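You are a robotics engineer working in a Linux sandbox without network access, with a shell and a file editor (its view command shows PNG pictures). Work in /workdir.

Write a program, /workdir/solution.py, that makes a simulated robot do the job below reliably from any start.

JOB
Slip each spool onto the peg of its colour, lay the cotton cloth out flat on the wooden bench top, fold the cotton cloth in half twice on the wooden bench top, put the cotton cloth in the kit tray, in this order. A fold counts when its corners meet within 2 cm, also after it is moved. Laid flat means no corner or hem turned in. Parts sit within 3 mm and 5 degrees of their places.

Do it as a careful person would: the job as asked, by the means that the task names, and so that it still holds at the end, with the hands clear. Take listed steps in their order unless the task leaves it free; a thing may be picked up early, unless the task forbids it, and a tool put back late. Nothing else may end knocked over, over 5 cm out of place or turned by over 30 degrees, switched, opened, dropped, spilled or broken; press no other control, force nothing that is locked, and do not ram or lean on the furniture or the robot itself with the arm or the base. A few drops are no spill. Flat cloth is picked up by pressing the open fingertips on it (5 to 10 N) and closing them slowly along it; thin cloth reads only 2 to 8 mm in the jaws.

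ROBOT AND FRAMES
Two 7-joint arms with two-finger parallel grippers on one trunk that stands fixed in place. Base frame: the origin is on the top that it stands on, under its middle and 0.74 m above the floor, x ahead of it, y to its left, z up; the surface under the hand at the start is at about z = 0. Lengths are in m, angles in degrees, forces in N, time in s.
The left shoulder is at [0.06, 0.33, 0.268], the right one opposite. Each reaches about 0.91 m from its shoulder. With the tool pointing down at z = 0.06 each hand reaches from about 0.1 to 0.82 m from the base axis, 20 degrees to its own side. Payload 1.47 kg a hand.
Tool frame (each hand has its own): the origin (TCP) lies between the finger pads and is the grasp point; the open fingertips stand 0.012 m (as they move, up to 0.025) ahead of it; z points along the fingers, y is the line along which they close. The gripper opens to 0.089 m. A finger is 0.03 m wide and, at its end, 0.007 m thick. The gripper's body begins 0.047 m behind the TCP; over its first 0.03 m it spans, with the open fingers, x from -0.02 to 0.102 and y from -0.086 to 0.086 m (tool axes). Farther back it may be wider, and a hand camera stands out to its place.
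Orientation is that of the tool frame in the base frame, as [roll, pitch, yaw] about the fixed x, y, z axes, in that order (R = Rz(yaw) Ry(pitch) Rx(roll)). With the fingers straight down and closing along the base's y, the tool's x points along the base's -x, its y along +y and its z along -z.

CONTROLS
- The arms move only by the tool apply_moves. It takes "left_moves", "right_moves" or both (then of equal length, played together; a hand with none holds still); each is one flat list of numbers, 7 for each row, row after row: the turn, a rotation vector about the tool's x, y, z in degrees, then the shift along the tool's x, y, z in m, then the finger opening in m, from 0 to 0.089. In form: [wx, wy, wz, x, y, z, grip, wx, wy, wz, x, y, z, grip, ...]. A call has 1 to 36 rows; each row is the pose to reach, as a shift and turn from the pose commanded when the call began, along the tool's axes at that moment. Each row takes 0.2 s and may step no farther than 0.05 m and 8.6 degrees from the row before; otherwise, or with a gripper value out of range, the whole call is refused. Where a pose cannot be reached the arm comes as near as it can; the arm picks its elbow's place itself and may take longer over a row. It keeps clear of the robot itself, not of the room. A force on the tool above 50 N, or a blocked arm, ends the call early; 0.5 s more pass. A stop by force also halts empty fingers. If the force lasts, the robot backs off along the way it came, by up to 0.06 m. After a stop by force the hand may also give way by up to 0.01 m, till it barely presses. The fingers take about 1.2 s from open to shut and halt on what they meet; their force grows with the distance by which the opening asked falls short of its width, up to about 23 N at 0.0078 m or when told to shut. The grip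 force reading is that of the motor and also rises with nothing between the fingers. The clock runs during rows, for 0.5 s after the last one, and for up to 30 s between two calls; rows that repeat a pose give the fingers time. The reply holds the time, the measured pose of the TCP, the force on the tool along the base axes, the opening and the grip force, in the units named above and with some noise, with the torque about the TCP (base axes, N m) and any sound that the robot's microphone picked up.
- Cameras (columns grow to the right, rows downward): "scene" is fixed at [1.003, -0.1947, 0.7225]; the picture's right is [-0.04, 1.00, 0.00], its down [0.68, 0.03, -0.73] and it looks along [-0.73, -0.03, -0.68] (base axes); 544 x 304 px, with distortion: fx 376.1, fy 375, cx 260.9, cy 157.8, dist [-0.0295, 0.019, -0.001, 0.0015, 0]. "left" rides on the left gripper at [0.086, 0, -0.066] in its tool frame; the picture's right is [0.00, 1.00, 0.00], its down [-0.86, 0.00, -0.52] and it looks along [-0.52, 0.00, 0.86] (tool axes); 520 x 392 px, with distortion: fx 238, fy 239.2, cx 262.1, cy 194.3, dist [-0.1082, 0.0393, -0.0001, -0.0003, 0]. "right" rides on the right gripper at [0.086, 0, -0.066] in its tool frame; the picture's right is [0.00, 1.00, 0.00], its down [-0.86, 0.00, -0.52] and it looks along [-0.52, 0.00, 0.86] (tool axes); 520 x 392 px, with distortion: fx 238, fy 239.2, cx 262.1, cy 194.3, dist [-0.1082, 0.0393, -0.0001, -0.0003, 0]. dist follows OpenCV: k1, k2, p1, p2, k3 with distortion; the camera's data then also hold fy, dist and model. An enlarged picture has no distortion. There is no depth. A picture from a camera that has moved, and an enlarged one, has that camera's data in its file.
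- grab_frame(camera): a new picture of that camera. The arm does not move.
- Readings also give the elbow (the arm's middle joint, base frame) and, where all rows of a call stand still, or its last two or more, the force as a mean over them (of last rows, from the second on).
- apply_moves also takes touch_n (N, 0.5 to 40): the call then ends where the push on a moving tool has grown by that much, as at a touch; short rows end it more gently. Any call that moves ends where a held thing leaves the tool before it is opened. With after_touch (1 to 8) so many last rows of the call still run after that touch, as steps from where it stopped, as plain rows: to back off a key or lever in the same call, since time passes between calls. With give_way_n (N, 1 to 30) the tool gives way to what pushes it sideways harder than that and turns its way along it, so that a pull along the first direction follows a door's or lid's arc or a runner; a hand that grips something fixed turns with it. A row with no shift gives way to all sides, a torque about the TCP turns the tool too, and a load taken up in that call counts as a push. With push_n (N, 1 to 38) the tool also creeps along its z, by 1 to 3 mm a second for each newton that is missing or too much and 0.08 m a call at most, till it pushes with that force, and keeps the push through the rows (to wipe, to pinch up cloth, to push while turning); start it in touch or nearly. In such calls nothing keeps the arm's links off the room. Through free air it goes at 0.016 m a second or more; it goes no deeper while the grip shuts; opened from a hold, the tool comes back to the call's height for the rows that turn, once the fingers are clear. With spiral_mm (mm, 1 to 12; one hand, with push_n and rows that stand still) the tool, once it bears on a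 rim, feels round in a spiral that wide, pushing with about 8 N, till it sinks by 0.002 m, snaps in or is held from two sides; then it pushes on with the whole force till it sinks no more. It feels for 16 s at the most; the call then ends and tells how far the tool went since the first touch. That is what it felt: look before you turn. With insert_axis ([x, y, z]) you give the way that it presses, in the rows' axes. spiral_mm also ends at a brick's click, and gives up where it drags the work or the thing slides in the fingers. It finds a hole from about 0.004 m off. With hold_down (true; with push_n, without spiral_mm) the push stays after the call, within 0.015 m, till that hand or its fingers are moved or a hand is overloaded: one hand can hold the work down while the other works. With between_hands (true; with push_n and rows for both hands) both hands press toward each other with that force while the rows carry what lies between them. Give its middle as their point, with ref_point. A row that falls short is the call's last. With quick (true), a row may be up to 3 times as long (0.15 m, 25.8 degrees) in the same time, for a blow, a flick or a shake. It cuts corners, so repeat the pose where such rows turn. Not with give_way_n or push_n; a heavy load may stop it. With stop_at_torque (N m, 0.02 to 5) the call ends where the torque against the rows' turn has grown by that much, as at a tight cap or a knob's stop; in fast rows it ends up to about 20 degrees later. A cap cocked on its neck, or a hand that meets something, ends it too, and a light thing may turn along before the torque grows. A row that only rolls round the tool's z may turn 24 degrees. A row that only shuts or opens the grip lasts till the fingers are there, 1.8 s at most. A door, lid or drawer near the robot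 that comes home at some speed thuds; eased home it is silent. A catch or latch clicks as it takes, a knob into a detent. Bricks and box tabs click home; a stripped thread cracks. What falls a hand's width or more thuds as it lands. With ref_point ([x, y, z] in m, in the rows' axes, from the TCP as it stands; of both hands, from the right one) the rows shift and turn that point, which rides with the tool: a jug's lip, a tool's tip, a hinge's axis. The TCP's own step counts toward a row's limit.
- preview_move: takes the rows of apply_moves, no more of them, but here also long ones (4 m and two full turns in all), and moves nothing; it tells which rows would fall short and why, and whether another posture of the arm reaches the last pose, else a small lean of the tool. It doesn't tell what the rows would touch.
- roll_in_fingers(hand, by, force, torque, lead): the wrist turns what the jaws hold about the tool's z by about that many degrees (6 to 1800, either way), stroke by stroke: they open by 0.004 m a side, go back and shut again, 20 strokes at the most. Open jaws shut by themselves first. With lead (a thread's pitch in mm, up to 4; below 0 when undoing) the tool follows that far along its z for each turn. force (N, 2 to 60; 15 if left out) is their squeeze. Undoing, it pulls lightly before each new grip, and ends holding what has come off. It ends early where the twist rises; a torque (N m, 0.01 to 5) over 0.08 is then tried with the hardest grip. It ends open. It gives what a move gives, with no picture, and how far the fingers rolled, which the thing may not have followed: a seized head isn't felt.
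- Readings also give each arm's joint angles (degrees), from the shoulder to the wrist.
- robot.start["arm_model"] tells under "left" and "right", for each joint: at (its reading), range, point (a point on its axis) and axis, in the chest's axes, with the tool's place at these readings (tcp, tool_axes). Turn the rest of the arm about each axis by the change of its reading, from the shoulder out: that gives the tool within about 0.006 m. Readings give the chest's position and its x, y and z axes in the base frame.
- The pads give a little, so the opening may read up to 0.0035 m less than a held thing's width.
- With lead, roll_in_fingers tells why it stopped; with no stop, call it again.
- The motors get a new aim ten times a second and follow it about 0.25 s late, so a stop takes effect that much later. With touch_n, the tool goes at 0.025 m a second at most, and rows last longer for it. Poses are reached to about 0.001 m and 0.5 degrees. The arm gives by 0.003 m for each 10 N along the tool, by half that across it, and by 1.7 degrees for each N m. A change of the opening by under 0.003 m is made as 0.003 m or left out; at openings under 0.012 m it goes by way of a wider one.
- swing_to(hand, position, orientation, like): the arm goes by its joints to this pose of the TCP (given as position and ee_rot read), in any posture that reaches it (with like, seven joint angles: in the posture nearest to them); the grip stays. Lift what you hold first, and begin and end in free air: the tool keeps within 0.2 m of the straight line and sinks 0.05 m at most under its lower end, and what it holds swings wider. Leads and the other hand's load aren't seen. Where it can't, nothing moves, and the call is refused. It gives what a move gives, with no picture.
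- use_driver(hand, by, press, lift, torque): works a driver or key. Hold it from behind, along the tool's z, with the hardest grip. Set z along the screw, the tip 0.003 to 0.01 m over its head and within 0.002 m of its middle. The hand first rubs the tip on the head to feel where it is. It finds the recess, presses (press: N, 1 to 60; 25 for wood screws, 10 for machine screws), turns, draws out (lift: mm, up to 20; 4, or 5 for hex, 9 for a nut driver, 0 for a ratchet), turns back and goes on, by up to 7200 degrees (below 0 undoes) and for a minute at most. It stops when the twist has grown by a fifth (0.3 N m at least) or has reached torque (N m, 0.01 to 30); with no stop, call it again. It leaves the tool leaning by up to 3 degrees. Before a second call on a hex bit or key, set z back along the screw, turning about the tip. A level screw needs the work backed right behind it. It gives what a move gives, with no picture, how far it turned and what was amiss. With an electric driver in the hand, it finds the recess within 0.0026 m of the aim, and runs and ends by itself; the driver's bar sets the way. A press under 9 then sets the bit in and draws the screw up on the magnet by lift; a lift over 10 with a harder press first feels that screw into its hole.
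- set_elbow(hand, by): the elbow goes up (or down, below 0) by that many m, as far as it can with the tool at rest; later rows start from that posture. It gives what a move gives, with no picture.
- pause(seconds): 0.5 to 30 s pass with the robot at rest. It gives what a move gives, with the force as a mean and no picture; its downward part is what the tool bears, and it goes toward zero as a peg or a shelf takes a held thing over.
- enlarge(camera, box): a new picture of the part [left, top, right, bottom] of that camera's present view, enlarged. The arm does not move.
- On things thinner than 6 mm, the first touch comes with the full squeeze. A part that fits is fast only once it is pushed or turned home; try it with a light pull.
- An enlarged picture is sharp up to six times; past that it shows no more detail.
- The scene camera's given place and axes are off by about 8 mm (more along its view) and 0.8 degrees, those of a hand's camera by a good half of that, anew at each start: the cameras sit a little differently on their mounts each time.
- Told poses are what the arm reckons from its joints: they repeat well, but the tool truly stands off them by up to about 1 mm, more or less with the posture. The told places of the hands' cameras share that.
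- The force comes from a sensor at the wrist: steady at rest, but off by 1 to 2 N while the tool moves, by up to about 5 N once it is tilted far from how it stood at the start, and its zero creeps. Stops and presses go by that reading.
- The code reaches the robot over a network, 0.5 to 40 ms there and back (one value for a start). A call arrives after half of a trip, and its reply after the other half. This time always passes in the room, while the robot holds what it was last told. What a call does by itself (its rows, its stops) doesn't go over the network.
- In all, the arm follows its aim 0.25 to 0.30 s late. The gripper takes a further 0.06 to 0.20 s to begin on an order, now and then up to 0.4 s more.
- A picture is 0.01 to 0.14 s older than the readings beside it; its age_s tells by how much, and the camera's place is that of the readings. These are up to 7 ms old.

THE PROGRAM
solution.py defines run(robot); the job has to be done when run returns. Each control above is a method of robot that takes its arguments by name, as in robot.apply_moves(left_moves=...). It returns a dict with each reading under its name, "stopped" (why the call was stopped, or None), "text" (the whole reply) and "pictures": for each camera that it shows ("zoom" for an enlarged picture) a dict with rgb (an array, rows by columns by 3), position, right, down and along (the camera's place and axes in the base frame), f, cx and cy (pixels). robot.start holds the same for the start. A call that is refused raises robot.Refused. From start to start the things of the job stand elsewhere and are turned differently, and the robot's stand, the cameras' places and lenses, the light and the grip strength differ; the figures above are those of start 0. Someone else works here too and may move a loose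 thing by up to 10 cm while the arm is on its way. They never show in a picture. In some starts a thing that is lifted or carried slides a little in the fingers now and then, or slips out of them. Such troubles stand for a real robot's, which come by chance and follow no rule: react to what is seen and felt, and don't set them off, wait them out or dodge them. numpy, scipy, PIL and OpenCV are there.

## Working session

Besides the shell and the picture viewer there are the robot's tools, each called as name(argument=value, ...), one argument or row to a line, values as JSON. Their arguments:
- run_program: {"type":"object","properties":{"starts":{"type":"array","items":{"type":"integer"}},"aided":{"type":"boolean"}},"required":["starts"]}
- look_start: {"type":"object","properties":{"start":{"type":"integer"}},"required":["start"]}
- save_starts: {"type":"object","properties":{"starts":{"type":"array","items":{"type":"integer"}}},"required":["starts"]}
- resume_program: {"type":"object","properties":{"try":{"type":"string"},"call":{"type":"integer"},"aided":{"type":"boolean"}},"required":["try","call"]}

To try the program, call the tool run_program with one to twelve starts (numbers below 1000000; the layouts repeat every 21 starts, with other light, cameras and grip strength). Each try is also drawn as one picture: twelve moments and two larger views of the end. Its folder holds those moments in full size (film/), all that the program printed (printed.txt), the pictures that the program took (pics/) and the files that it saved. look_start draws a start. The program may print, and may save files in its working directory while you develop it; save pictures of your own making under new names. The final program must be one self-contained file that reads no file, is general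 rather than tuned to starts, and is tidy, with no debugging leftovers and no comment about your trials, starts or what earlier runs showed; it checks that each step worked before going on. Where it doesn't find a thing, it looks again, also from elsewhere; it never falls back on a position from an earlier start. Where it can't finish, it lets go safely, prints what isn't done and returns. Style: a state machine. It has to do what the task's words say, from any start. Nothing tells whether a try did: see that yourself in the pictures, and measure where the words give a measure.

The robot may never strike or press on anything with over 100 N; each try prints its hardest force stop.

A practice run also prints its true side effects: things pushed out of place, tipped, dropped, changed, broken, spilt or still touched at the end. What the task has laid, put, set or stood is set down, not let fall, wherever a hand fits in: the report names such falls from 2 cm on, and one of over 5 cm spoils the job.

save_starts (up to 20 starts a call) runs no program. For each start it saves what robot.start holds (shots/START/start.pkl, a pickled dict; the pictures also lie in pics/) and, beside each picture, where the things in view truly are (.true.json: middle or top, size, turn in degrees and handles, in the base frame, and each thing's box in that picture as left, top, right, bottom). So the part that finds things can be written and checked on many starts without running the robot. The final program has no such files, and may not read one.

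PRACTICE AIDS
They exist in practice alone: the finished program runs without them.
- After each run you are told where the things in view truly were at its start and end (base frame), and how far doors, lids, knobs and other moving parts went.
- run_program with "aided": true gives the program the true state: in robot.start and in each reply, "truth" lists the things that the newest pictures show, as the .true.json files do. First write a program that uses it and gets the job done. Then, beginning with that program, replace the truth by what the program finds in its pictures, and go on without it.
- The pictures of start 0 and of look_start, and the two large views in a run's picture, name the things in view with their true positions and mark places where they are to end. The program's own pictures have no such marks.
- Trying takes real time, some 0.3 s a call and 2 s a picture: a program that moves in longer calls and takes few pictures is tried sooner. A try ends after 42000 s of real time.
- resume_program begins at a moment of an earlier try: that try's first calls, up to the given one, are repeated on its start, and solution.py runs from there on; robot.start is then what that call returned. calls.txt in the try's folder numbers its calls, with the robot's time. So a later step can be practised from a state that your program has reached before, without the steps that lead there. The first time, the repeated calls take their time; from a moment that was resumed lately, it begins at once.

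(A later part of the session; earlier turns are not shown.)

```bash
cd /workdir; grep -vE "^  \[" runs/040_start88/log.txt | cut -c1-300 | head -40; ls runs/040_start88; cat dev/e38.py
```

```text
STATE survey t 0 real 0
SURVEY front 593 right -515 tray [427, 342] cloth [267, -287] {'left': ([-6, 0, 5], [-0.05, -0.57, 0.22]), 'right': ([-5, 2, 5], [-0.07, -0.42, 0.07])}
  cpu 7
STATE mount_spools t 18.5 real 76
SLIP_ON (True_, [534.0, 285.3], 0, (0.0397))
SLIP_ON (True_, [561.4, 400.9], 0, (0.0396))
SLIP_ON (True_, [521.9, 224.9], 0, (0.0403))
SLIP_ON (True_, [548.2, 341.2], 0, (0.04))
SPOOLS [([562, 400, 27], 0), ([550, 341, 27], 0), ([536, 283, 27], 0), ([523, 224, 27], 0)] filled [] pegs [[522, 227], [534, 286], [547, 345], [559, 403]]
STATE mount_spools t 96.2 real 367
SPOOLS [([562, 400, 27], 0), ([550, 341, 27], 0), ([536, 283, 27], 0), ([523, 224, 27], 0)] filled ['purple', 'green', 'yellow', 'red'] pegs [[522, 223], [535, 282], [548, 340], [561, 399]]
STATE feel_edge t 98.7 real 377
TROUBLE stopped in row 12 (right hand): the force on the tool changed by as much as was asked; the commanded pose now lies on the row's line, as far along as the tool got ['feel_edge:1886', 'feel_front:1044', 'go:349'] lwall-83
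TRUE trouble call 69 [[166, -359, 2], [271, -348, 1], [346, -410, 1], [275, -192, 1]] open 0.29 top 0.07 spread [106, 229]
feel_edge: stopped in row 12 (right hand): the force on the tool changed by as much as was asked; the commanded pose now lies on the row's line, as far along as the tool got
STATE feel_edge t 106.0 real 399
TROUBLE stopped in row 12 (right hand): the force on the tool changed by as much as was asked; the commanded pose now lies on the row's line, as far along as the tool got ['feel_edge:1886', 'feel_front:1044', 'go:349'] lwall-83
TRUE trouble call 72 [[166, -359, 2], [271, -348, 1], [346, -410, 1], [275, -192, 1]] open 0.29 top 0.07 spread [106, 229]
feel_edge: stopped in row 12 (right hand): the force on the tool changed by as much as was asked; the commanded pose now lies on the row's line, as far along as the tool got
STATE feel_edge t 111.6 real 418
TROUBLE stopped in row 12 (right hand): the force on the tool changed by as much as was asked; the commanded pose now lies on the row's line, as far along as the tool got ['feel_edge:1886', 'feel_front:1044', 'go:349'] lwall-83
TRUE trouble call 75 [[166, -359, 2], [271, -348, 1], [346, -410, 1], [275, -192, 1]] open 0.29 top 0.07 spread [106, 229]
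feel_edge: stopped in row 12 (right hand): the force on the tool changed by as much as was asked; the commanded pose now lies on the row's line, as far along as the tool got
Not done: cloth folded twice, cloth in the tray
calls.txt
film.png
k003_survey_left.pkl
k004_survey_right.pkl
k007_survey_left.pkl
k008_survey_right.pkl
k011_survey_left.pkl
k012_survey_right.pkl
k014_survey_left.pkl
k015_survey_right.pkl
k018_mount_spools_left.pkl
k020_mount_spools_left.pkl
k025_mount_spools_left.pkl
k032_mount_spools_left.pkl
k037_mount_spools_left.pkl
k043_mount_spools_left.pkl
k048_mount_spools_left.pkl
k055_mount_spools_left.pkl
k060_mount_spools_left.pkl
k067_mount_spools_left.pkl
log.txt
printed.txt
solution.py

MAX_REAL = 3700
PATH_A = list(Folding.TURN_OVER)
PATH_B = PATH_A[:5] + [(0.56, 0.162), (0.7, 0.138), (0.82, 0.108), (0.94, 0.056), (1, 0.0195)]
def snap(self, tag, hands=('right',)):
    for h in hands: self.place.eyes.wide(h)
    show('MID ' + tag)
def _fold_twice(self):
    fo, rig = self.folding, self.rig; rear, front = self.ends
    n = Dev.trial = getattr(Dev, 'trial', 0) + 1
    name = 'AB'[(START + n) % 2]; Folding.TURN_OVER = PATH_A if name == 'A' else PATH_B
    trial = n <= 2 and time.time() - Dev.t0 < 2300
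    for path, release in fo.turn_overs(rear, front):
        if self.brink.clamp(front, path, release):
            log('TRIAL', n, name, 'rear', {h: mm(x) for h, x in rear.items()})
            snap(self, f'{name} clamp')
            for a, b in ((0, 4), (4, 6), (6, 7), (7, 8), (8, 9), (9, 10)) if trial else ((0, 8), (8, 10)):
                self.fingers.carry({h: path[h][a:b] for h in HANDS})
                snap(self, f'{name} k={Folding.TURN_OVER[b - 1][0]}', HANDS if b in (8, 9) else ('right',))
            if not trial:
                rig.move(release); self.place.cloth_at = middle_of(rear) + [SIZE / 4, 0]; self.folds = 2
                return None
            hover, enter, shut = self.brink.stages(front)
            tips = self.brink.tips(front); last = {h: np.array(path[h][-1]['p'][:2]) - np.array(path[h][0]['p'][:2]) + tips[h] for h in HANDS}
            back = [sideways({h: tips[h] + k * (last[h] - tips[h]) for h in HANDS}, z, tilt=52 + 12 * np.sin(np.pi * k) - 4 * k, roll=180 * k, toe=6 * (1 - k), grip=0.0, step=0.025)
                    for k, z in ((0.94, 0.04), (0.82, 0.075), (0.65, 0.12), (0.5, 0.16), (0.35, 0.145), (0.2, 0.105), (0.06, 0.045), (0.003, 0.012))]
            back = in_turn(*back)
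            self.fingers.carry(back if rig.can(back) else {h: path[h][-2::-1] for h in HANDS})
            rig.move({h: [dict(grip=0.03), dict(enter[h][0], step=0.012), hover[h]] for h in HANDS})
            return 'inspect'
    raise Trouble('there is no way to make the second fold')
Job.fold_twice = _fold_twice
_state('fold_twice')
```

```bash
cd /workdir; for s in 62 85 98 103; do echo == $s; grep -E "^(SEEN inspect1|TRUE inspect1|CLAMP|TRIAL)" runs/040_start$s/log.txt | head -14 | cut -c1-220; done; grep -E "^  \[(27[4-9]|280)\]" runs/040_start62/log.txt | cut -c1-200
```

```text
== 62
SEEN inspect1 area 0.494 cut 0 ('corners', [[614, -147], [605, 29], [257, 28], [252, -147]], 'sides', [362, 176, 348, 174], 'gaps', [4, 1, 1, 2]) -> bring_out
TRUE inspect1 call 124 [[248, -146, 1], [600, -145, 12], [612, -143, 5], [259, -145, 1]] open 0.5 top 0.012 spread [14, 364]
SEEN inspect1 area 0.488 cut 0 ('corners', [[636, -147], [642, 28], [288, 30], [285, -144]], 'sides', [351, 175, 354, 173], 'gaps', [1, 4, 2, 1]) -> fold_twice
TRUE inspect1 call 131 [[282, -145, 1], [632, -146, 12], [644, -144, -5], [293, -143, 1]] open 0.53 top 0.012 spread [21, 362]
CLAMP (True, {'right': [647, -147], 'left': [642, 28]}, [(0.002, 27.6), (0.0024, 27.9)])
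TRIAL 1 B rear {'right': [285, -144], 'left': [288, 30]}
SEEN inspect1 area 0.487 cut 0 ('corners', [[639, -146], [642, 28], [290, 31], [288, -144]], 'sides', [352, 174, 352, 174], 'gaps', [0, 2, 2, 1]) -> fold_twice
TRUE inspect1 call 160 [[284, -144, 1], [640, -145, 6], [646, -141, -4], [295, -143, 1]] open 0.52 top 0.006 spread [12, 362]
CLAMP (True, {'right': [650, -146], 'left': [642, 28]}, [(0.002, 28.0), (0.002, 28.0)])
TRIAL 2 A rear {'right': [288, -144], 'left': [290, 31]}
SEEN inspect1 area 0.485 cut 0 ('corners', [[643, -146], [644, 28], [293, 30], [292, -144]], 'sides', [351, 174, 351, 174], 'gaps', [0, 2, 2, 0]) -> bring_out
TRUE inspect1 call 189 [[288, -146, 1], [643, -146, 7], [649, -141, -3], [298, -144, 1]] open 0.51 top 0.007 spread [13, 361]
SEEN inspect1 area 0.484 cut 0 ('corners', [[640, -147], [644, 28], [294, 30], [292, -144]], 'sides', [348, 175, 350, 175], 'gaps', [1, 4, 3, 1]) -> bring_out
TRUE inspect1 call 196 [[288, -146, 1], [640, -146, 7], [646, -141, -3], [298, -144, 1]] open 0.51 top 0.007 spread [13, 358]
== 85
SEEN inspect1 area 0.5 cut 0 ('corners', [[612, -147], [605, 31], [253, 31], [247, -144]], 'sides', [365, 178, 352, 175], 'gaps', [4, 3, 0, 5]) -> bring_out
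TRUE inspect1 call 131 [[249, -145, 1], [605, -143, 1], [614, -144, 1], [267, -133, 15]] open 0.5 top 0.015 spread [26, 365]
SEEN inspect1 area 0.497 cut 0 ('corners', [[643, -145], [641, 30], [284, 31], [282, -143]], 'sides', [361, 175, 356, 174], 'gaps', [2, 3, 0, 3]) -> fold_twice
TRUE inspect1 call 138 [[283, -144, 1], [639, -143, -1], [647, -145, -2], [301, -132, 15]] open 0.51 top 0.015 spread [26, 364]
CLAMP (True, {'right': [647, -145], 'left': [641, 30]}, [(0.0023, 28.3), (0.0023, 28.1)])
TRIAL 1 A rear {'right': [282, -143], 'left': [284, 31]}
SEEN inspect1 area 0.492 cut 0 ('corners', [[639, -145], [642, 30], [288, 33], [285, -143]], 'sides', [353, 176, 354, 176], 'gaps', [3, 4, 3, 4]) -> fold_twice
TRUE inspect1 call 167 [[287, -143, 1], [642, -142, -4], [649, -143, -5], [304, -132, 15]] open 0.5 top 0.015 spread [25, 362]
CLAMP (True, {'right': [650, -145], 'left': [642, 30]}, [(0.0023, 27.7), (0.0023, 28.0)])
TRIAL 2 B rear {'right': [285, -143], 'left': [288, 33]}
SEEN inspect1 area 0.485 cut 0 ('corners', [[637, -145], [641, 29], [292, 34], [288, -142]], 'sides', [349, 174, 349, 176], 'gaps', [3, 2, 3, 4]) -> bring_out
TRUE inspect1 call 196 [[290, -143, 1], [644, -141, -6], [652, -141, -6], [305, -131, 15]] open 0.51 top 0.015 spread [24, 362]
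SEEN inspect1 area 0.486 cut 0 ('corners', [[636, -146], [640, 29], [291, 34], [287, -143]], 'sides', [349, 175, 349, 177], 'gaps', [4, 3, 3, 4]) -> bring_out
TRUE inspect1 call 203 [[290, -143, 1], [642, -142, -5], [650, -142, -5], [305, -131, 15]] open 0.51 top 0.015 spread [24, 360]
== 98
SEEN inspect1 area 0.489 cut 0 ('corners', [[619, -128], [604, 47], [254, 26], [261, -148]], 'sides', [358, 175, 350, 175], 'gaps', [4, 12, 1, 2]) -> bring_out
TRUE inspect1 call 117 [[259, -149, 1], [613, -125, 2], [620, -125, 1], [264, -145, 1]] open 0.51 top 0.016 spread [7, 362]
SEEN inspect1 area 0.488 cut 0 ('corners', [[641, -129], [643, 47], [287, 39], [292, -135]], 'sides', [350, 176, 356, 174], 'gaps', [2, 15, 2, 1]) -> fold_twice
TRUE inspect1 call 124 [[289, -138, 1], [642, -128, 2], [648, -128, -6], [294, -135, 1]] open 0.51 top 0.016 spread [10, 359]
CLAMP (True, {'right': [649, -129], 'left': [643, 47]}, [(0.0019, 27.2), (0.0023, 27.0)])
TRIAL 1 B rear {'right': [292, -135], 'left': [287, 39]}
SEEN inspect1 area 0.483 cut 0 ('corners', [[645, -125], [638, 49], [290, 39], [295, -135]], 'sides', [351, 174, 348, 174], 'gaps', [5, 10, 3, 1]) -> bring_out
TRUE inspect1 call 153 [[293, -137, 1], [649, -118, -1], [651, -121, -9], [297, -134, 1]] open 0.5 top 0.019 spread [9, 358]
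SEEN inspect1 area 0.482 cut 0 ('corners', [[644, -126], [641, 49], [291, 41], [297, -134]], 'sides', [347, 175, 350, 175], 'gaps', [4, 11, 3, 1]) -> bring_out
TRUE inspect1 call 160 [[295, -136, 1], [647, -119, 0], [649, -123, -9], [299, -133, 1]] open 0.5 top 0.018 spread [10, 354]
SEEN inspect1 area 0.481 cut 0 ('corners', [[642, -126], [641, 50], [292, 42], [298, -133]], 'sides', [344, 176, 349, 174], 'gaps', [4, 12, 3, 0]) -> bring_out
TRUE inspect1 call 167 [[295, -136, 1], [645, -120, 1], [648, -124, -8], [300, -133, 1]] open 0.5 top 0.018 spread [10, 353]
SEEN inspect1 area 0.481 cut 0 ('corners', [[641, -126], [642, 50], [292, 42], [298, -133]], 'sides', [343, 176, 350, 175], 'gaps', [4, 13, 3, 1]) -> bring_out
TRUE inspect1 call 174 [[295, -136, 1], [644, -120, 2], [647, -123, -7], [300, -133, 1]] open 0.5 top 0.019 spread [10, 352]
== 103
SEEN inspect1 area 0.499 cut 0 ('corners', [[611, -147], [604, 29], [251, 28], [247, -147]], 'sides', [365, 177, 352, 175], 'gaps', [2, 2, 1, 6]) -> bring_out
TRUE inspect1 call 135 [[246, -142, 1], [601, -145, 1], [610, -147, 2], [258, -140, 2]] open 0.51 top 0.01 spread [12, 364]
SEEN inspect1 area 0.5 cut 0 ('corners', [[645, -146], [640, 29], [283, 29], [280, -145]], 'sides', [364, 176, 357, 174], 'gaps', [1, 2, 1, 6]) -> fold_twice
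TRUE inspect1 call 142 [[280, -140, 1], [634, -146, 0], [643, -148, 1], [292, -138, 2]] open 0.52 top 0.01 spread [12, 363]
CLAMP (True, {'right': [645, -146], 'left': [640, 29]}, [(0.0024, 28.1), (0.0024, 28.2)])
TRIAL 1 A rear {'right': [280, -145], 'left': [283, 29]}
SEEN inspect1 area 0.495 cut 0 ('corners', [[646, -148], [641, 27], [288, 29], [285, -146]], 'sides', [361, 175, 353, 175], 'gaps', [2, 3, 2, 6]) -> fold_twice
TRUE inspect1 call 171 [[285, -142, 1], [638, -148, -3], [646, -149, 0], [296, -140, 2]] open 0.51 top 0.01 spread [11, 361]
CLAMP (True, {'right': [649, -148], 'left': [641, 27]}, [(0.002, 27.6), (0.002, 28.0)])
TRIAL 2 B rear {'right': [285, -146], 'left': [288, 29]}
SEEN inspect1 area 0.491 cut 0 ('corners', [[645, -149], [646, 26], [293, 30], [289, -145]], 'sides', [356, 175, 353, 176], 'gaps', [2, 8, 2, 6]) -> bring_out
TRUE inspect1 call 200 [[289, -141, 1], [641, -149, -4], [648, -150, -5], [302, -139, 2]] open 0.51 top 0.01 spread [13, 359]
SEEN inspect1 area 0.492 cut 0 ('corners', [[644, -150], [645, 26], [293, 30], [289, -146]], 'sides', [355, 176, 351, 176], 'gaps', [2, 8, 3, 6]) -> bring_out
TRUE inspect1 call 207 [[289, -141, 1], [638, -150, -3], [646, -150, -1], [302, -139, 2]] open 0.5 top 0.01 spread [13, 357]
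  [274] t=457.6 r p=[0.5843, -0.0566, 0.0879] o=[-178, 0, 0] F=[0.3, 0.4, -1.4] w=0.0887 gf=0.2 j=[33, 32, -6, 97, 4, 51, 23]  
  [275] t=458.7 r p=[0.5829, -0.0593, 0.0238] o=[-178, 0, 0] F=[0.0, 0.4, -0.8] w=0.0887 gf=0.1 j=[32, 38, -6, 98, 5, 44, 22]  
  [276] t=461.5 r p=[0.5814, -0.0584, 0.0139] o=[-180, 0, 0] F=[1.5, -0.4, 5.0] w=0.0892 gf=0.5 j=[33, 39, -6, 99, 5, 42, 24] push_n=5 
  [277] t=463.4 r p=[0.5787, -0.0587, 0.1038] o=[-180, 0, 0] F=[0.1, 0.6, -1.5] w=0.0887 gf=0.0 j=[33, 30, -6, 98, 4, 53, 25]  
  [278] t=466.4 r p=[0.3985, -0.055, 0.4329] o=[180, 17, 0] F=[0.2, 0.5, -1.5] w=0.0887 gf=0.1 j=[42, -16, 2, 104, -12, 80, 46]  
```

```bash
cd /workdir; cat dev/l0.py; cat dev/seq.py; cat dev/mid.py; cat dev/top.py; ls dev
```

```text
import os; os.environ['OMP_NUM_THREADS']=os.environ['OPENBLAS_NUM_THREADS']='1'
import sys,time; sys.path.insert(0,'/workdir/dev')
from fake import *
n=int(os.environ.get('N',0)); ns=load(n,'/workdir/dev/try.py'); f=Fake(n,ns); ns['STOP_AT']=(os.environ.get('AT','fold_once'),); ns['run'](f)
globals().update({k:v for k,v in ns.items() if k not in ('__name__','print','log')}); job=Dev.job; rig,place,brink,fold,stow,fingers=job.rig,job.place,job.brink,job.folding,job.stowing,job.fingers
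exec(open(sys.argv[1]).read())
import sys,glob,re
run=sys.argv[1]; starts=sys.argv[2:]
for d in sorted(glob.glob(f'/workdir/runs/{run}_start*'),key=lambda d:int(d.split('start')[-1])):
    s=d.split('start')[-1]
    if starts and s not in starts: continue
    out=[];hang=''
    for l in open(d+'/log.txt'):
        w=l.split()
        if l.startswith('TRUE inspect'): out.append(f"[{w[3]}:{l.split('open')[1].split()[0]}"+(f"/{l.split('spread')[1].strip(' []'+chr(10)).split(', ')[w[1][-1]=='2']}" if w[1][-1]!='0' else '')+']')
        elif l.startswith('HANG'): hang=f' H{float(w[1]):.2f},{w[3]}'
        elif l.startswith('LAY_BY (True'):
            m=eval(l[7:]); out.append(f"L{m[1]}({m[2][0][1]}{hang})")
        elif l.startswith('DRAW (True'): out.append(f"d({eval(l[5:])[2]})")
        elif l.startswith('TROUBLE'): out.append('!<'+l[8:].split(' [')[0][:45]+'>')
        elif l.startswith('CRASH'): out.append('CRASH')
        elif l.startswith('STATE') and w[1] not in ('inspect','spread','survey','feel_edge'): out.append(dict(haul='h',fold_once='F1',bring_out='b',fold_twice='F2',turn_round='R',stow='STOW',finish='FIN',mount_spools='M').get(w[1],w[1]))
    last=[l for l in open(d+'/log.txt') if l.startswith('STATE')][-1].split()
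    print(s,' '.join(out),'t',last[3],'real',last[5],'\n')
# mid.py RUN : drag of the rear corners during each trial of fold 2
import glob,re,sys,numpy as np
for f in sorted(glob.glob(f'/workdir/runs/{sys.argv[1]}_start*/log.txt')):
    L=open(f).read().splitlines(); prev=None; row=None
    for i,l in enumerate(L):
        if l.startswith('TRUE'):
            C=np.array(eval(re.search(r'(\[\[.*\]\])',l).group(1)))
            if 'MID' in l: row.append(f"{l.split()[3][-4:]}:{(C[o[:2],:2]-C0[o[:2],:2]).mean(0).round().astype(int).tolist()}".replace(' ',''))
            elif row:
                if 'inspect2' in l: row.append(f"END{(C[o[:2],:2]-C0[o[:2],:2]).mean(0).round().astype(int).tolist()} top-bot {(C[o[2:],:2].mean(0)-C[o[:2],:2].mean(0)).round().astype(int).tolist()} spread {l.split('spread')[1]}")
                print(f[14:26],*row); row=None
            if 'inspect' in l: prev=C
        if l.startswith('TRIAL'): C0=prev; o=np.argsort(C0[:,0]); row=[l.split()[1]+l.split()[2]]
    if row: print(f[14:26],*row)
# top.py RUN cols scale start:call ...   rectified top views (x up, y left) with true corners
from vis import *
run,cols,sc=sys.argv[1],int(sys.argv[2]),float(sys.argv[3]); ims=[]; half=float(os.environ.get('HALF',0.23))
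for a in sys.argv[4:]:
    s,k=a.split(':'); f=glob.glob(f'/workdir/runs/{run}_start{s}/k{int(k):03d}_*.pkl')[0]; v=load(f)
    c=[t for t in v.truth if 'own_corners' in t][0]; C=np.array(c['own_corners']); mid=(C[:,:2].min(0)+C[:,:2].max(0))/2 if c['lies_open']>0.7 else np.array(c['centre'][:2])
    ch=Chart(mid,half,half/230,-90); im=show(v.sample(ch.points,0.003)[0])[::-1].copy()
    for i,p in enumerate(C):
        q=ch.pixel(p[:2]); q=(int(q[0]),int(im.shape[0]-1-q[1])); cv2.circle(im,q,3,(255,0,0),-1); cv2.putText(im,f'{i} z{round(p[2]*1000)}',(q[0]-14,q[1]-6),0,0.42,(200,0,0),1)
    cv2.putText(im,f"{a} open {c['lies_open']} top {c['top_z']}",(3,13),0,0.5,(0,0,0),1); ims.append(im)
montage(ims,cols,sc)
a_arms_old.txt
b_sight_old.txt
build.sh
comp.py
dry.py
dryall.sh
e1.py
e10.py
e11.py
e12.py
e13.py
e14.py
e15.py
e16.py
e17.py
e18.py
e19.py
e2.py
e20.py
e21.py
e22.py
e23.py
e24.py
e25.py
e26.py
e3.py
e38.py
e4.py
e5.py
e6.py
e7.py
e8.py
e9.py
fake.py
fake_old.py
flat.py
geo.py
hang.py
hang1.py
hang2.py
hem2.py
hemdata.py
hemfit.py
hemshow.py
hooks.py
hooks_old.py
kin.py
kinO.py
kinS.py
kinT.py
kinU.py
kinV.py
l0.py
lay.py
lays.py
lib0.py
lib12.py
m1.png
m2.png
mid.py
mont.py
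nospools.py
notch.py
off.py
offs.py
over.py
resume.py
search2.py
search3.py
seq.py
sheet.py
spr.py
spr2.py
spr3.py
stats.py
stopafter.py
sum.py
t1.py
t2.py
t3.py
t4.py
t5.py
t6.py
t_cal.py
tags.py
top.py
topple.py
trace.py
try.py
v.png
v1.png
vis.py
why.py
why2.py
world.py
x.py
zc.py
```

```bash
cd /workdir; cat dev/stats.py; cat dev/comp.py; python3 dev/seq.py 037; python3 dev/seq.py 040 | cut -c1-420
```

```text
# stats.py RUNS : shear of the flat cloth, offsets after fold 1, drag and landing in fold 2
import glob,re,sys,numpy as np
for run in sys.argv[1:]:
  for f in sorted(glob.glob(f'/workdir/runs/{run}_start*/log.txt'),key=lambda f:int(f.split('start')[1].split('/')[0])):
    s=f.split('start')[1].split('/')[0]; L=open(f).read().splitlines(); obs=[]
    for i,l in enumerate(L):
        if l.startswith('SEEN') and L[i+1].startswith('TRUE'):
            C=np.array(eval(re.search(r'(\[\[.*\]\])',L[i+1]).group(1)),float); m=re.search(r"'corners', (\[\[.*?\]\])",l)
            obs.append((l.split()[1],l.split('-> ')[1],C,np.array(eval(m.group(1)),float) if m else None))
    for k,(tag,nx,C,S) in enumerate(obs[:-1]):
        if nx=='fold_once' and obs[k+1][0]=='inspect1':
            d=lambda a,b:np.linalg.norm(C[a]-C[b]); o=np.argsort(C[:,0]); rear=sorted(o[:2],key=lambda i:-C[i,1]); front=sorted(o[2:],key=lambda i:-C[i,1])
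            D=obs[k+1][2]
            print(run,s,'F1 idx RL,RR,FL,FR',*rear,*front,'d02-d13 %3.0f'%(d(0,2)-d(1,3)),'RLFR-RRFL %3.0f'%(d(rear[0],front[1])-d(rear[1],front[0])),'z',C[rear+front,2].astype(int).tolist(),'| top-bottom L',(D[rear[0]]-D[front[0]]).astype(int).tolist(),'R',(D[rear[1]]-D[front[1]]).astype(int).tolist())
        if nx=='fold_twice' and obs[k+1][0]=='inspect2':
            D=obs[k+1][2]; o=np.argsort(C[:,0]); r=S[np.argsort(S[:,0])[:2]]; r=r[r[:,1].argmin()]
            print(run,s,'      F2 drag',(D[o[:2]]-C[o[:2]])[:,:2].astype(int).tolist(),'rear-seen',(C[o[:2],:2]-r).astype(int).tolist(),'front',C[o[2:]].astype(int).tolist(),'land-seen',(D[o[2:],:2]-r).astype(int).tolist())
# comp.py RUN...  true corners after each step from the first fold on, and what the program saw
import sys,glob,re,numpy as np
for run in sys.argv[1].split(','):
  for d in sorted(glob.glob(f'/workdir/runs/{run}_start*')):
    if sys.argv[2:] and d.split('start')[-1] not in sys.argv[2:]: continue
    last=None; seen=''
    for l in open(d+'/log.txt'):
        w=l.split()
        if l.startswith('STATE') and w[1]!='inspect': last=w[1]
        if l.startswith('SEEN'): seen=(l.split("'sides', ")[1].replace(", 'gaps',",'').replace(')','').replace(', ',',').strip() if 'sides' in l else l[14:].strip())
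        if l.startswith('TRUE inspect') and (w[1][-1]!='0' or 'fold_once' in seen):
            C=np.array(eval(l.split('call')[1].split(' ',2)[2].split(' open')[0])); n=w[1][-1]
            if n=='0': s='z '+str(C[:,2].tolist())
            elif n=='1':
                o=np.argsort(C[:,0]); s=''
                for p in (o[:2],o[2:]):
                    a,b=C[p[np.argsort(p)]]; s+=f' c{min(p)}-c{max(p)} {(a-b)[:2].tolist()} z{a[2]},{b[2]} |{np.linalg.norm(a-b):.0f}|'
            else: s=str((C-np.r_[C[:,:2].mean(0).round().astype(int),0]).tolist()).replace(', ',',')+' |%s|'%l.split('spread')[1].strip(' []\n').split(', ')[1]
            print(d[-11:].replace('start',''),w[3],last[:6],s,'  ',seen)
63 M M [79:0.27] d(0.57) [91:0.54] L0(#1:2.1 H0.05,256) [110:0.41] L180(#0:1.7 H0.14,231) [129:0.47] L0(fresh1:2.2 H0.00,231) [148:0.55] h [161:0.69] L180(#0:3.4 H0.00,333) [179:0.71] L180(#0:2.7 H0.01,294) [198:0.64] L180(#0:3.7 H0.00,330) [216:0.58] L0(fresh0:2.8 H0.01,254) [235:0.6] L180(#0:2.3 H0.02,304) [253:0.57] L180(#0:3.5 H0.00,331) [271:0.73] L180(#0:3.5 H0.00,329) [289:0.74] L180(#0:3.5 H0.00,330) [307:0.73] L180(#0:3.3 H0.00,327) [325:0.81] L180(#0:3.7 H0.00,331) t 656.8 real 4409 

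64 M !<test> M M M [103:0.26] L0(#0:2.2 H0.27,326) [121:0.82] h [134:1.0] F1 [146:0.5/18] b [153:0.5/19] F2 [168:0.27/26] R [177:0.26/24] b [184:0.26/24] STOW [198:0.26/26] FIN t 374.2 real 2116 

65 M M [72:0.25] L0(#0:1.6 H0.26,259) [91:0.51] L180(#0:2.7 H0.33,245) [110:0.56] L180(#0:3.4 H0.33,330) [124:0.72] h [135:0.99] F1 [151:0.5/6] b [158:0.51/11] F2 [172:0.27/12] R [181:0.26/8] b [188:0.24/9] STOW [202:0.26/9] FIN t 407.6 real 2568 

66 M M [73:0.21] !<the fingers did not get hold of the cloth> [100:0.21] d(0.07) [109:0.28] L0(fresh0:2.2 H0.16,271) [128:0.44] L180(#0:2.4 H0.31,290) [143:0.68] h [156:0.98] L0(#0:3.0 H0.30,330) [174:0.81] h [187:0.99] L0(#0:2.4 H0.29,307) [205:0.81] h [218:1.0] L0(#0:1.3 H0.31,322) [237:0.82] h [250:0.99] F1 [262:0.51/12] b [269:0.52/13] F2 [283:0.26/13] R [292:0.27/21] b [299:0.26/21] STOW !<the arm fell short> !<the arm fell short> !<the arm fell short> !<the arm fell short> !<the arm fell short> !<the arm fell short> !<the arm fell short> !<the arm fell short> t 617.3 real 4072 

67 M M [75:0.29] L0(#0:2.4 H0.22,262) [94:0.56] L180(#0:1.5 H0.29,301) [113:0.75] h [126:1.0] F1 [138:0.49/18] b [145:0.49/25] F2 [159:0.25/15] R [168:0.26/10] b [175:0.25/10] STOW [189:0.26/12] FIN t 377.3 real 2319 

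68 M M [74:0.23] L180(#2:0.9 H0.17,219) [93:0.32] L180(#0:2.1 H0.21,335) [111:0.39] L0(fresh1:2.2 H0.16,297) [130:0.4] L180(#1:2.3 H0.29,325) [148:0.73] h [161:0.98] F1 [177:0.5/10] L0(fresh0:4.0 H0.27,237) [196:0.61] L180(#0:3.2 H0.30,331) [214:0.71] h [227:1.0] F1 [239:0.5/8] L0(fresh0:4.0 H0.18,233) [258:0.5] L180(#0:2.4 H0.23,322) [276:0.4] L0(#1:1.8 H0.17,344) [294:0.45] L0(fresh0:2.2 H0.10,255) t 638.9 real 4438 

70 M !<no place to look from> M !<no place to look from> M !<no place to look from> M !<no place to look from> M !<no place to look from> M !<no place to look from> M !<no place to look from> M !<no place to look from> M !<no place to look from> M !<no place to look from> M !<no place to look from> M !<no place to look from> t 13.6 real 41 

72 M M [74:0.28] d(0.0) [88:0.51] L180(#0:2.6 H0.28,330) [106:0.71] h [119:0.99] F1 [135:0.51/18] b [142:0.52/23] F2 [156:0.26/24] R [165:0.26/19] b [172:0.25/19] STOW [186:0.25/21] FIN t 371.0 real 2117 

73 M !<test> M M M [104:0.24] L0(#0:2.2 H0.27,345) [122:0.73] h [135:1.0] F1 [151:0.51/10] b [158:0.5/10] b [165:0.5/14] F2 [179:0.25/13] R [188:0.26/7] b [195:0.24/12] STOW [209:0.26/13] FIN t 402.7 real 2237 

75 M M [78:0.24] L0(#0:1.8 H0.28,338) [96:0.81] h [109:0.99] F1 [121:0.52/12] b [128:0.53/18] F2 [142:0.26/26] R [151:0.26/22] b [158:0.26/21] STOW [172:0.24/25] FIN t 338.1 real 2003 

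78 M M [77:0.23] L0(#0:0.9 H0.26,282) [96:0.57] h [109:0.92] L0(#0:3.6 H0.30,347) [127:0.76] h [140:1.0] L0(#0:0.7 H0.30,331) [158:0.81] h [171:1.0] F1 [187:0.51/7] b [195:0.52/9] h [207:0.51] L0(fresh0:4.0 H0.27,233) [226:0.45] L180(#0:3.7 H0.32,333) [244:0.79] h [257:0.99] F1 [273:0.51/7] b [281:0.49/9] F2 [295:0.26/11] R [305:0.26/8] b [312:0.26/8] STOW [328:0.25/4] FIN t 621.3 real 3789 

80 M M [75:0.23] d(0.0) [89:0.43] L180(#0:2.4 H0.32,302) [109:0.76] h [122:0.98] F1 [138:0.5/5] b [145:0.5/11] F2 [159:0.26/7] R [168:0.27/7] b [175:0.26/8] STOW [190:0.25/4] FIN t 365.2 real 2184 

62 M !<stopped in row 5 (left hand): the held thing > M M [81:0.28] L0(#0:3.2 H0.32,338) [99:0.81] h [112:0.99] F1 [124:0.5/14] b [131:0.53/21] F2 [160:0.52/12] F2 [189:0.51/13] b [196:0.51/13] b [203:0.51/12] b [210:0.51/12] b [217:0.51/12] b [224:0.51/13] b [231:0.51/12] b [238:0.51/12] b [245:0.51/12] b [252:0.51/12] b [259:0.51/13] b [266:0.52/12] b [273:0.52/12] b [280:0.52/12] t 463.4 real 2564 

85 M M [74:0.26] L0(#0:2.2 H0.10,326) [92:0.68] L180(#0:3.6 H0.08,330) [106:0.71] h [119:1.0] F1 [131:0.5/26] b [138:0.51/26] F2 [167:0.5/25] F2 [196:0.51/24] b [203:0.51/24] b [210:0.51/24] b [217:0.51/24] b [224:0.51/24] b [231:0.51/24] b [238:0.51/24] b [245:0.51/24] b [252:0.51/24] b [259:0.51/24] b [266:0.51/24] b [273:0.51/24] b [280:0.51/24] b [287:0.51/24] t 520.5 real 3034 

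88 M M !<stopped in row 12 (right hand): the force on > !<stopped in row 12 (right hand): the force on > !<stopped in row 12 (right hand): the force on > t 111.6 real 418 

91 M M [76:0.29] L0(#0:2.2 H0.24,324) [90:0.69] L180(#0:3.4 H0.26,327) [108:0.79] h [121:0.98] F1 [137:0.51/10] b [144:0.53/11] F2 [173:0.51/10] F2 [202:0.51/11] F2 [221:0.26/8] R [230:0.26/13] b [237:0.26/17] STOW [253:0.23/12] FIN t 470.6 real 2953 

92 M M [73:0.27] L0(#0:2.5 H0.31,289) [92:0.78] h [105:0.99] F1 [121:0.53/12] b [128:0.52/12] F2 [157:0.51/13] F2 [186:0.51/12] F2 [205:0.27/11] R [214:0.26/12] b [221:0.26/12] STOW [235:0.24/12] FIN t 431.0 real 2748 

93 M M [73:0.28] d(0.0) [87:0.49] L0(#0:2.1 H0.26,258) [106:0.7] L180(#0:2.9 H0.28,334) [120:0.71] h [131:1.0] F1 [147:0.49/4] b [154:0.5/6] F2 [183:0.5/5] F2 [212:0.49/5] F2 [231:0.26/7] R [240:0.25/9] b [247:0.25/14] STOW [261:0.23/14] FIN t 491.1 real 3156 

94 M M [76:0.24] L0(#0:2.2 H0.26,346) [94:0.72] h [107:1.0] F1 [123:0.53/10] b [130:0.49/15] F2 [159:0.5/12] F2 [188:0.51/10] F2 [207:0.26/9] R [216:0.26/8] b [223:0.26/11] STOW [237:0.23/20] FIN t 432.1 real 2722 

96 M M [73:0.24] L0(#0:1.8 H0.24,326) [91:0.56] L180(#0:2.1 H0.31,257) [110:0.54] L180(#0:3.5 H0.32,325) [124:0.76] h [135:1.0] F1 [147:0.51/8] b [154:0.52/13] F2 [183:0.51/11] F2 [212:0.51/12] F2 [231:0.26/9] R [240:0.26/8] b [247:0.26/9] STOW [261:0.23/8] FIN t 490.7 real 3207 

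97 M M [74:0.25] d(0.0) [88:0.53] L180(#0:2.2 H0.31,339) [108:0.72] h [121:1.0] F1 [137:0.52/13] b [144:0.5/15] F2 [173:0.49/13] F2 [202:0.5/11] F2 [221:0.27/7] R [230:0.26/7] b [237:0.25/9] STOW [247:0.24/6] FIN t 442.8 real 2812 

98 M M [74:0.28] L0(#0:2.0 H0.27,319) [92:0.77] h [105:0.98] F1 [117:0.51/7] b [124:0.51/10] F2 [153:0.5/9] b [160:0.5/10] b [167:0.5/10] b [174:0.5/10] b [181:0.5/10] b [188:0.5/10] b [195:0.5/10] b [202:0.5/10] b [209:0.5/10] b [216:0.5/10] b [223:0.5/10] b [230:0.5/10] b [237:0.5/10] b [244:0.5/10] t 433.5 real 2309 

101 M M [73:0.23] d(0.0) [87:0.62] L180(#0:2.7 H0.11,328) [106:0.68] h [119:1.0] F1 [135:0.51/7] b [142:0.5/9] F2 [171:0.49/7] F2 [200:0.49/3] F2 [219:0.26/9] R [228:0.26/9] b [235:0.25/10] STOW [250:0.24/7] FIN t 454.7 real 2869 

103 M M [76:0.29] L0(#0:2.6 H0.25,337) [94:0.65] L180(#0:3.5 H0.27,330) [108:0.71] h [119:0.98] F1 [135:0.51/12] b [142:0.52/12] F2 [171:0.51/11] F2 [200:0.51/13] b [207:0.5/13] b [214:0.5/13] b [221:0.51/13] b [228:0.51/13] b [235:0.51/13] b [242:0.51/12] b [249:0.51/12] b [256:0.51/12] b [263:0.51/12] b [270:0.51/12] b [277:0.51/12] b [284:0.51/12] b [291:0.51/12] t 500.7 real 2826 
```

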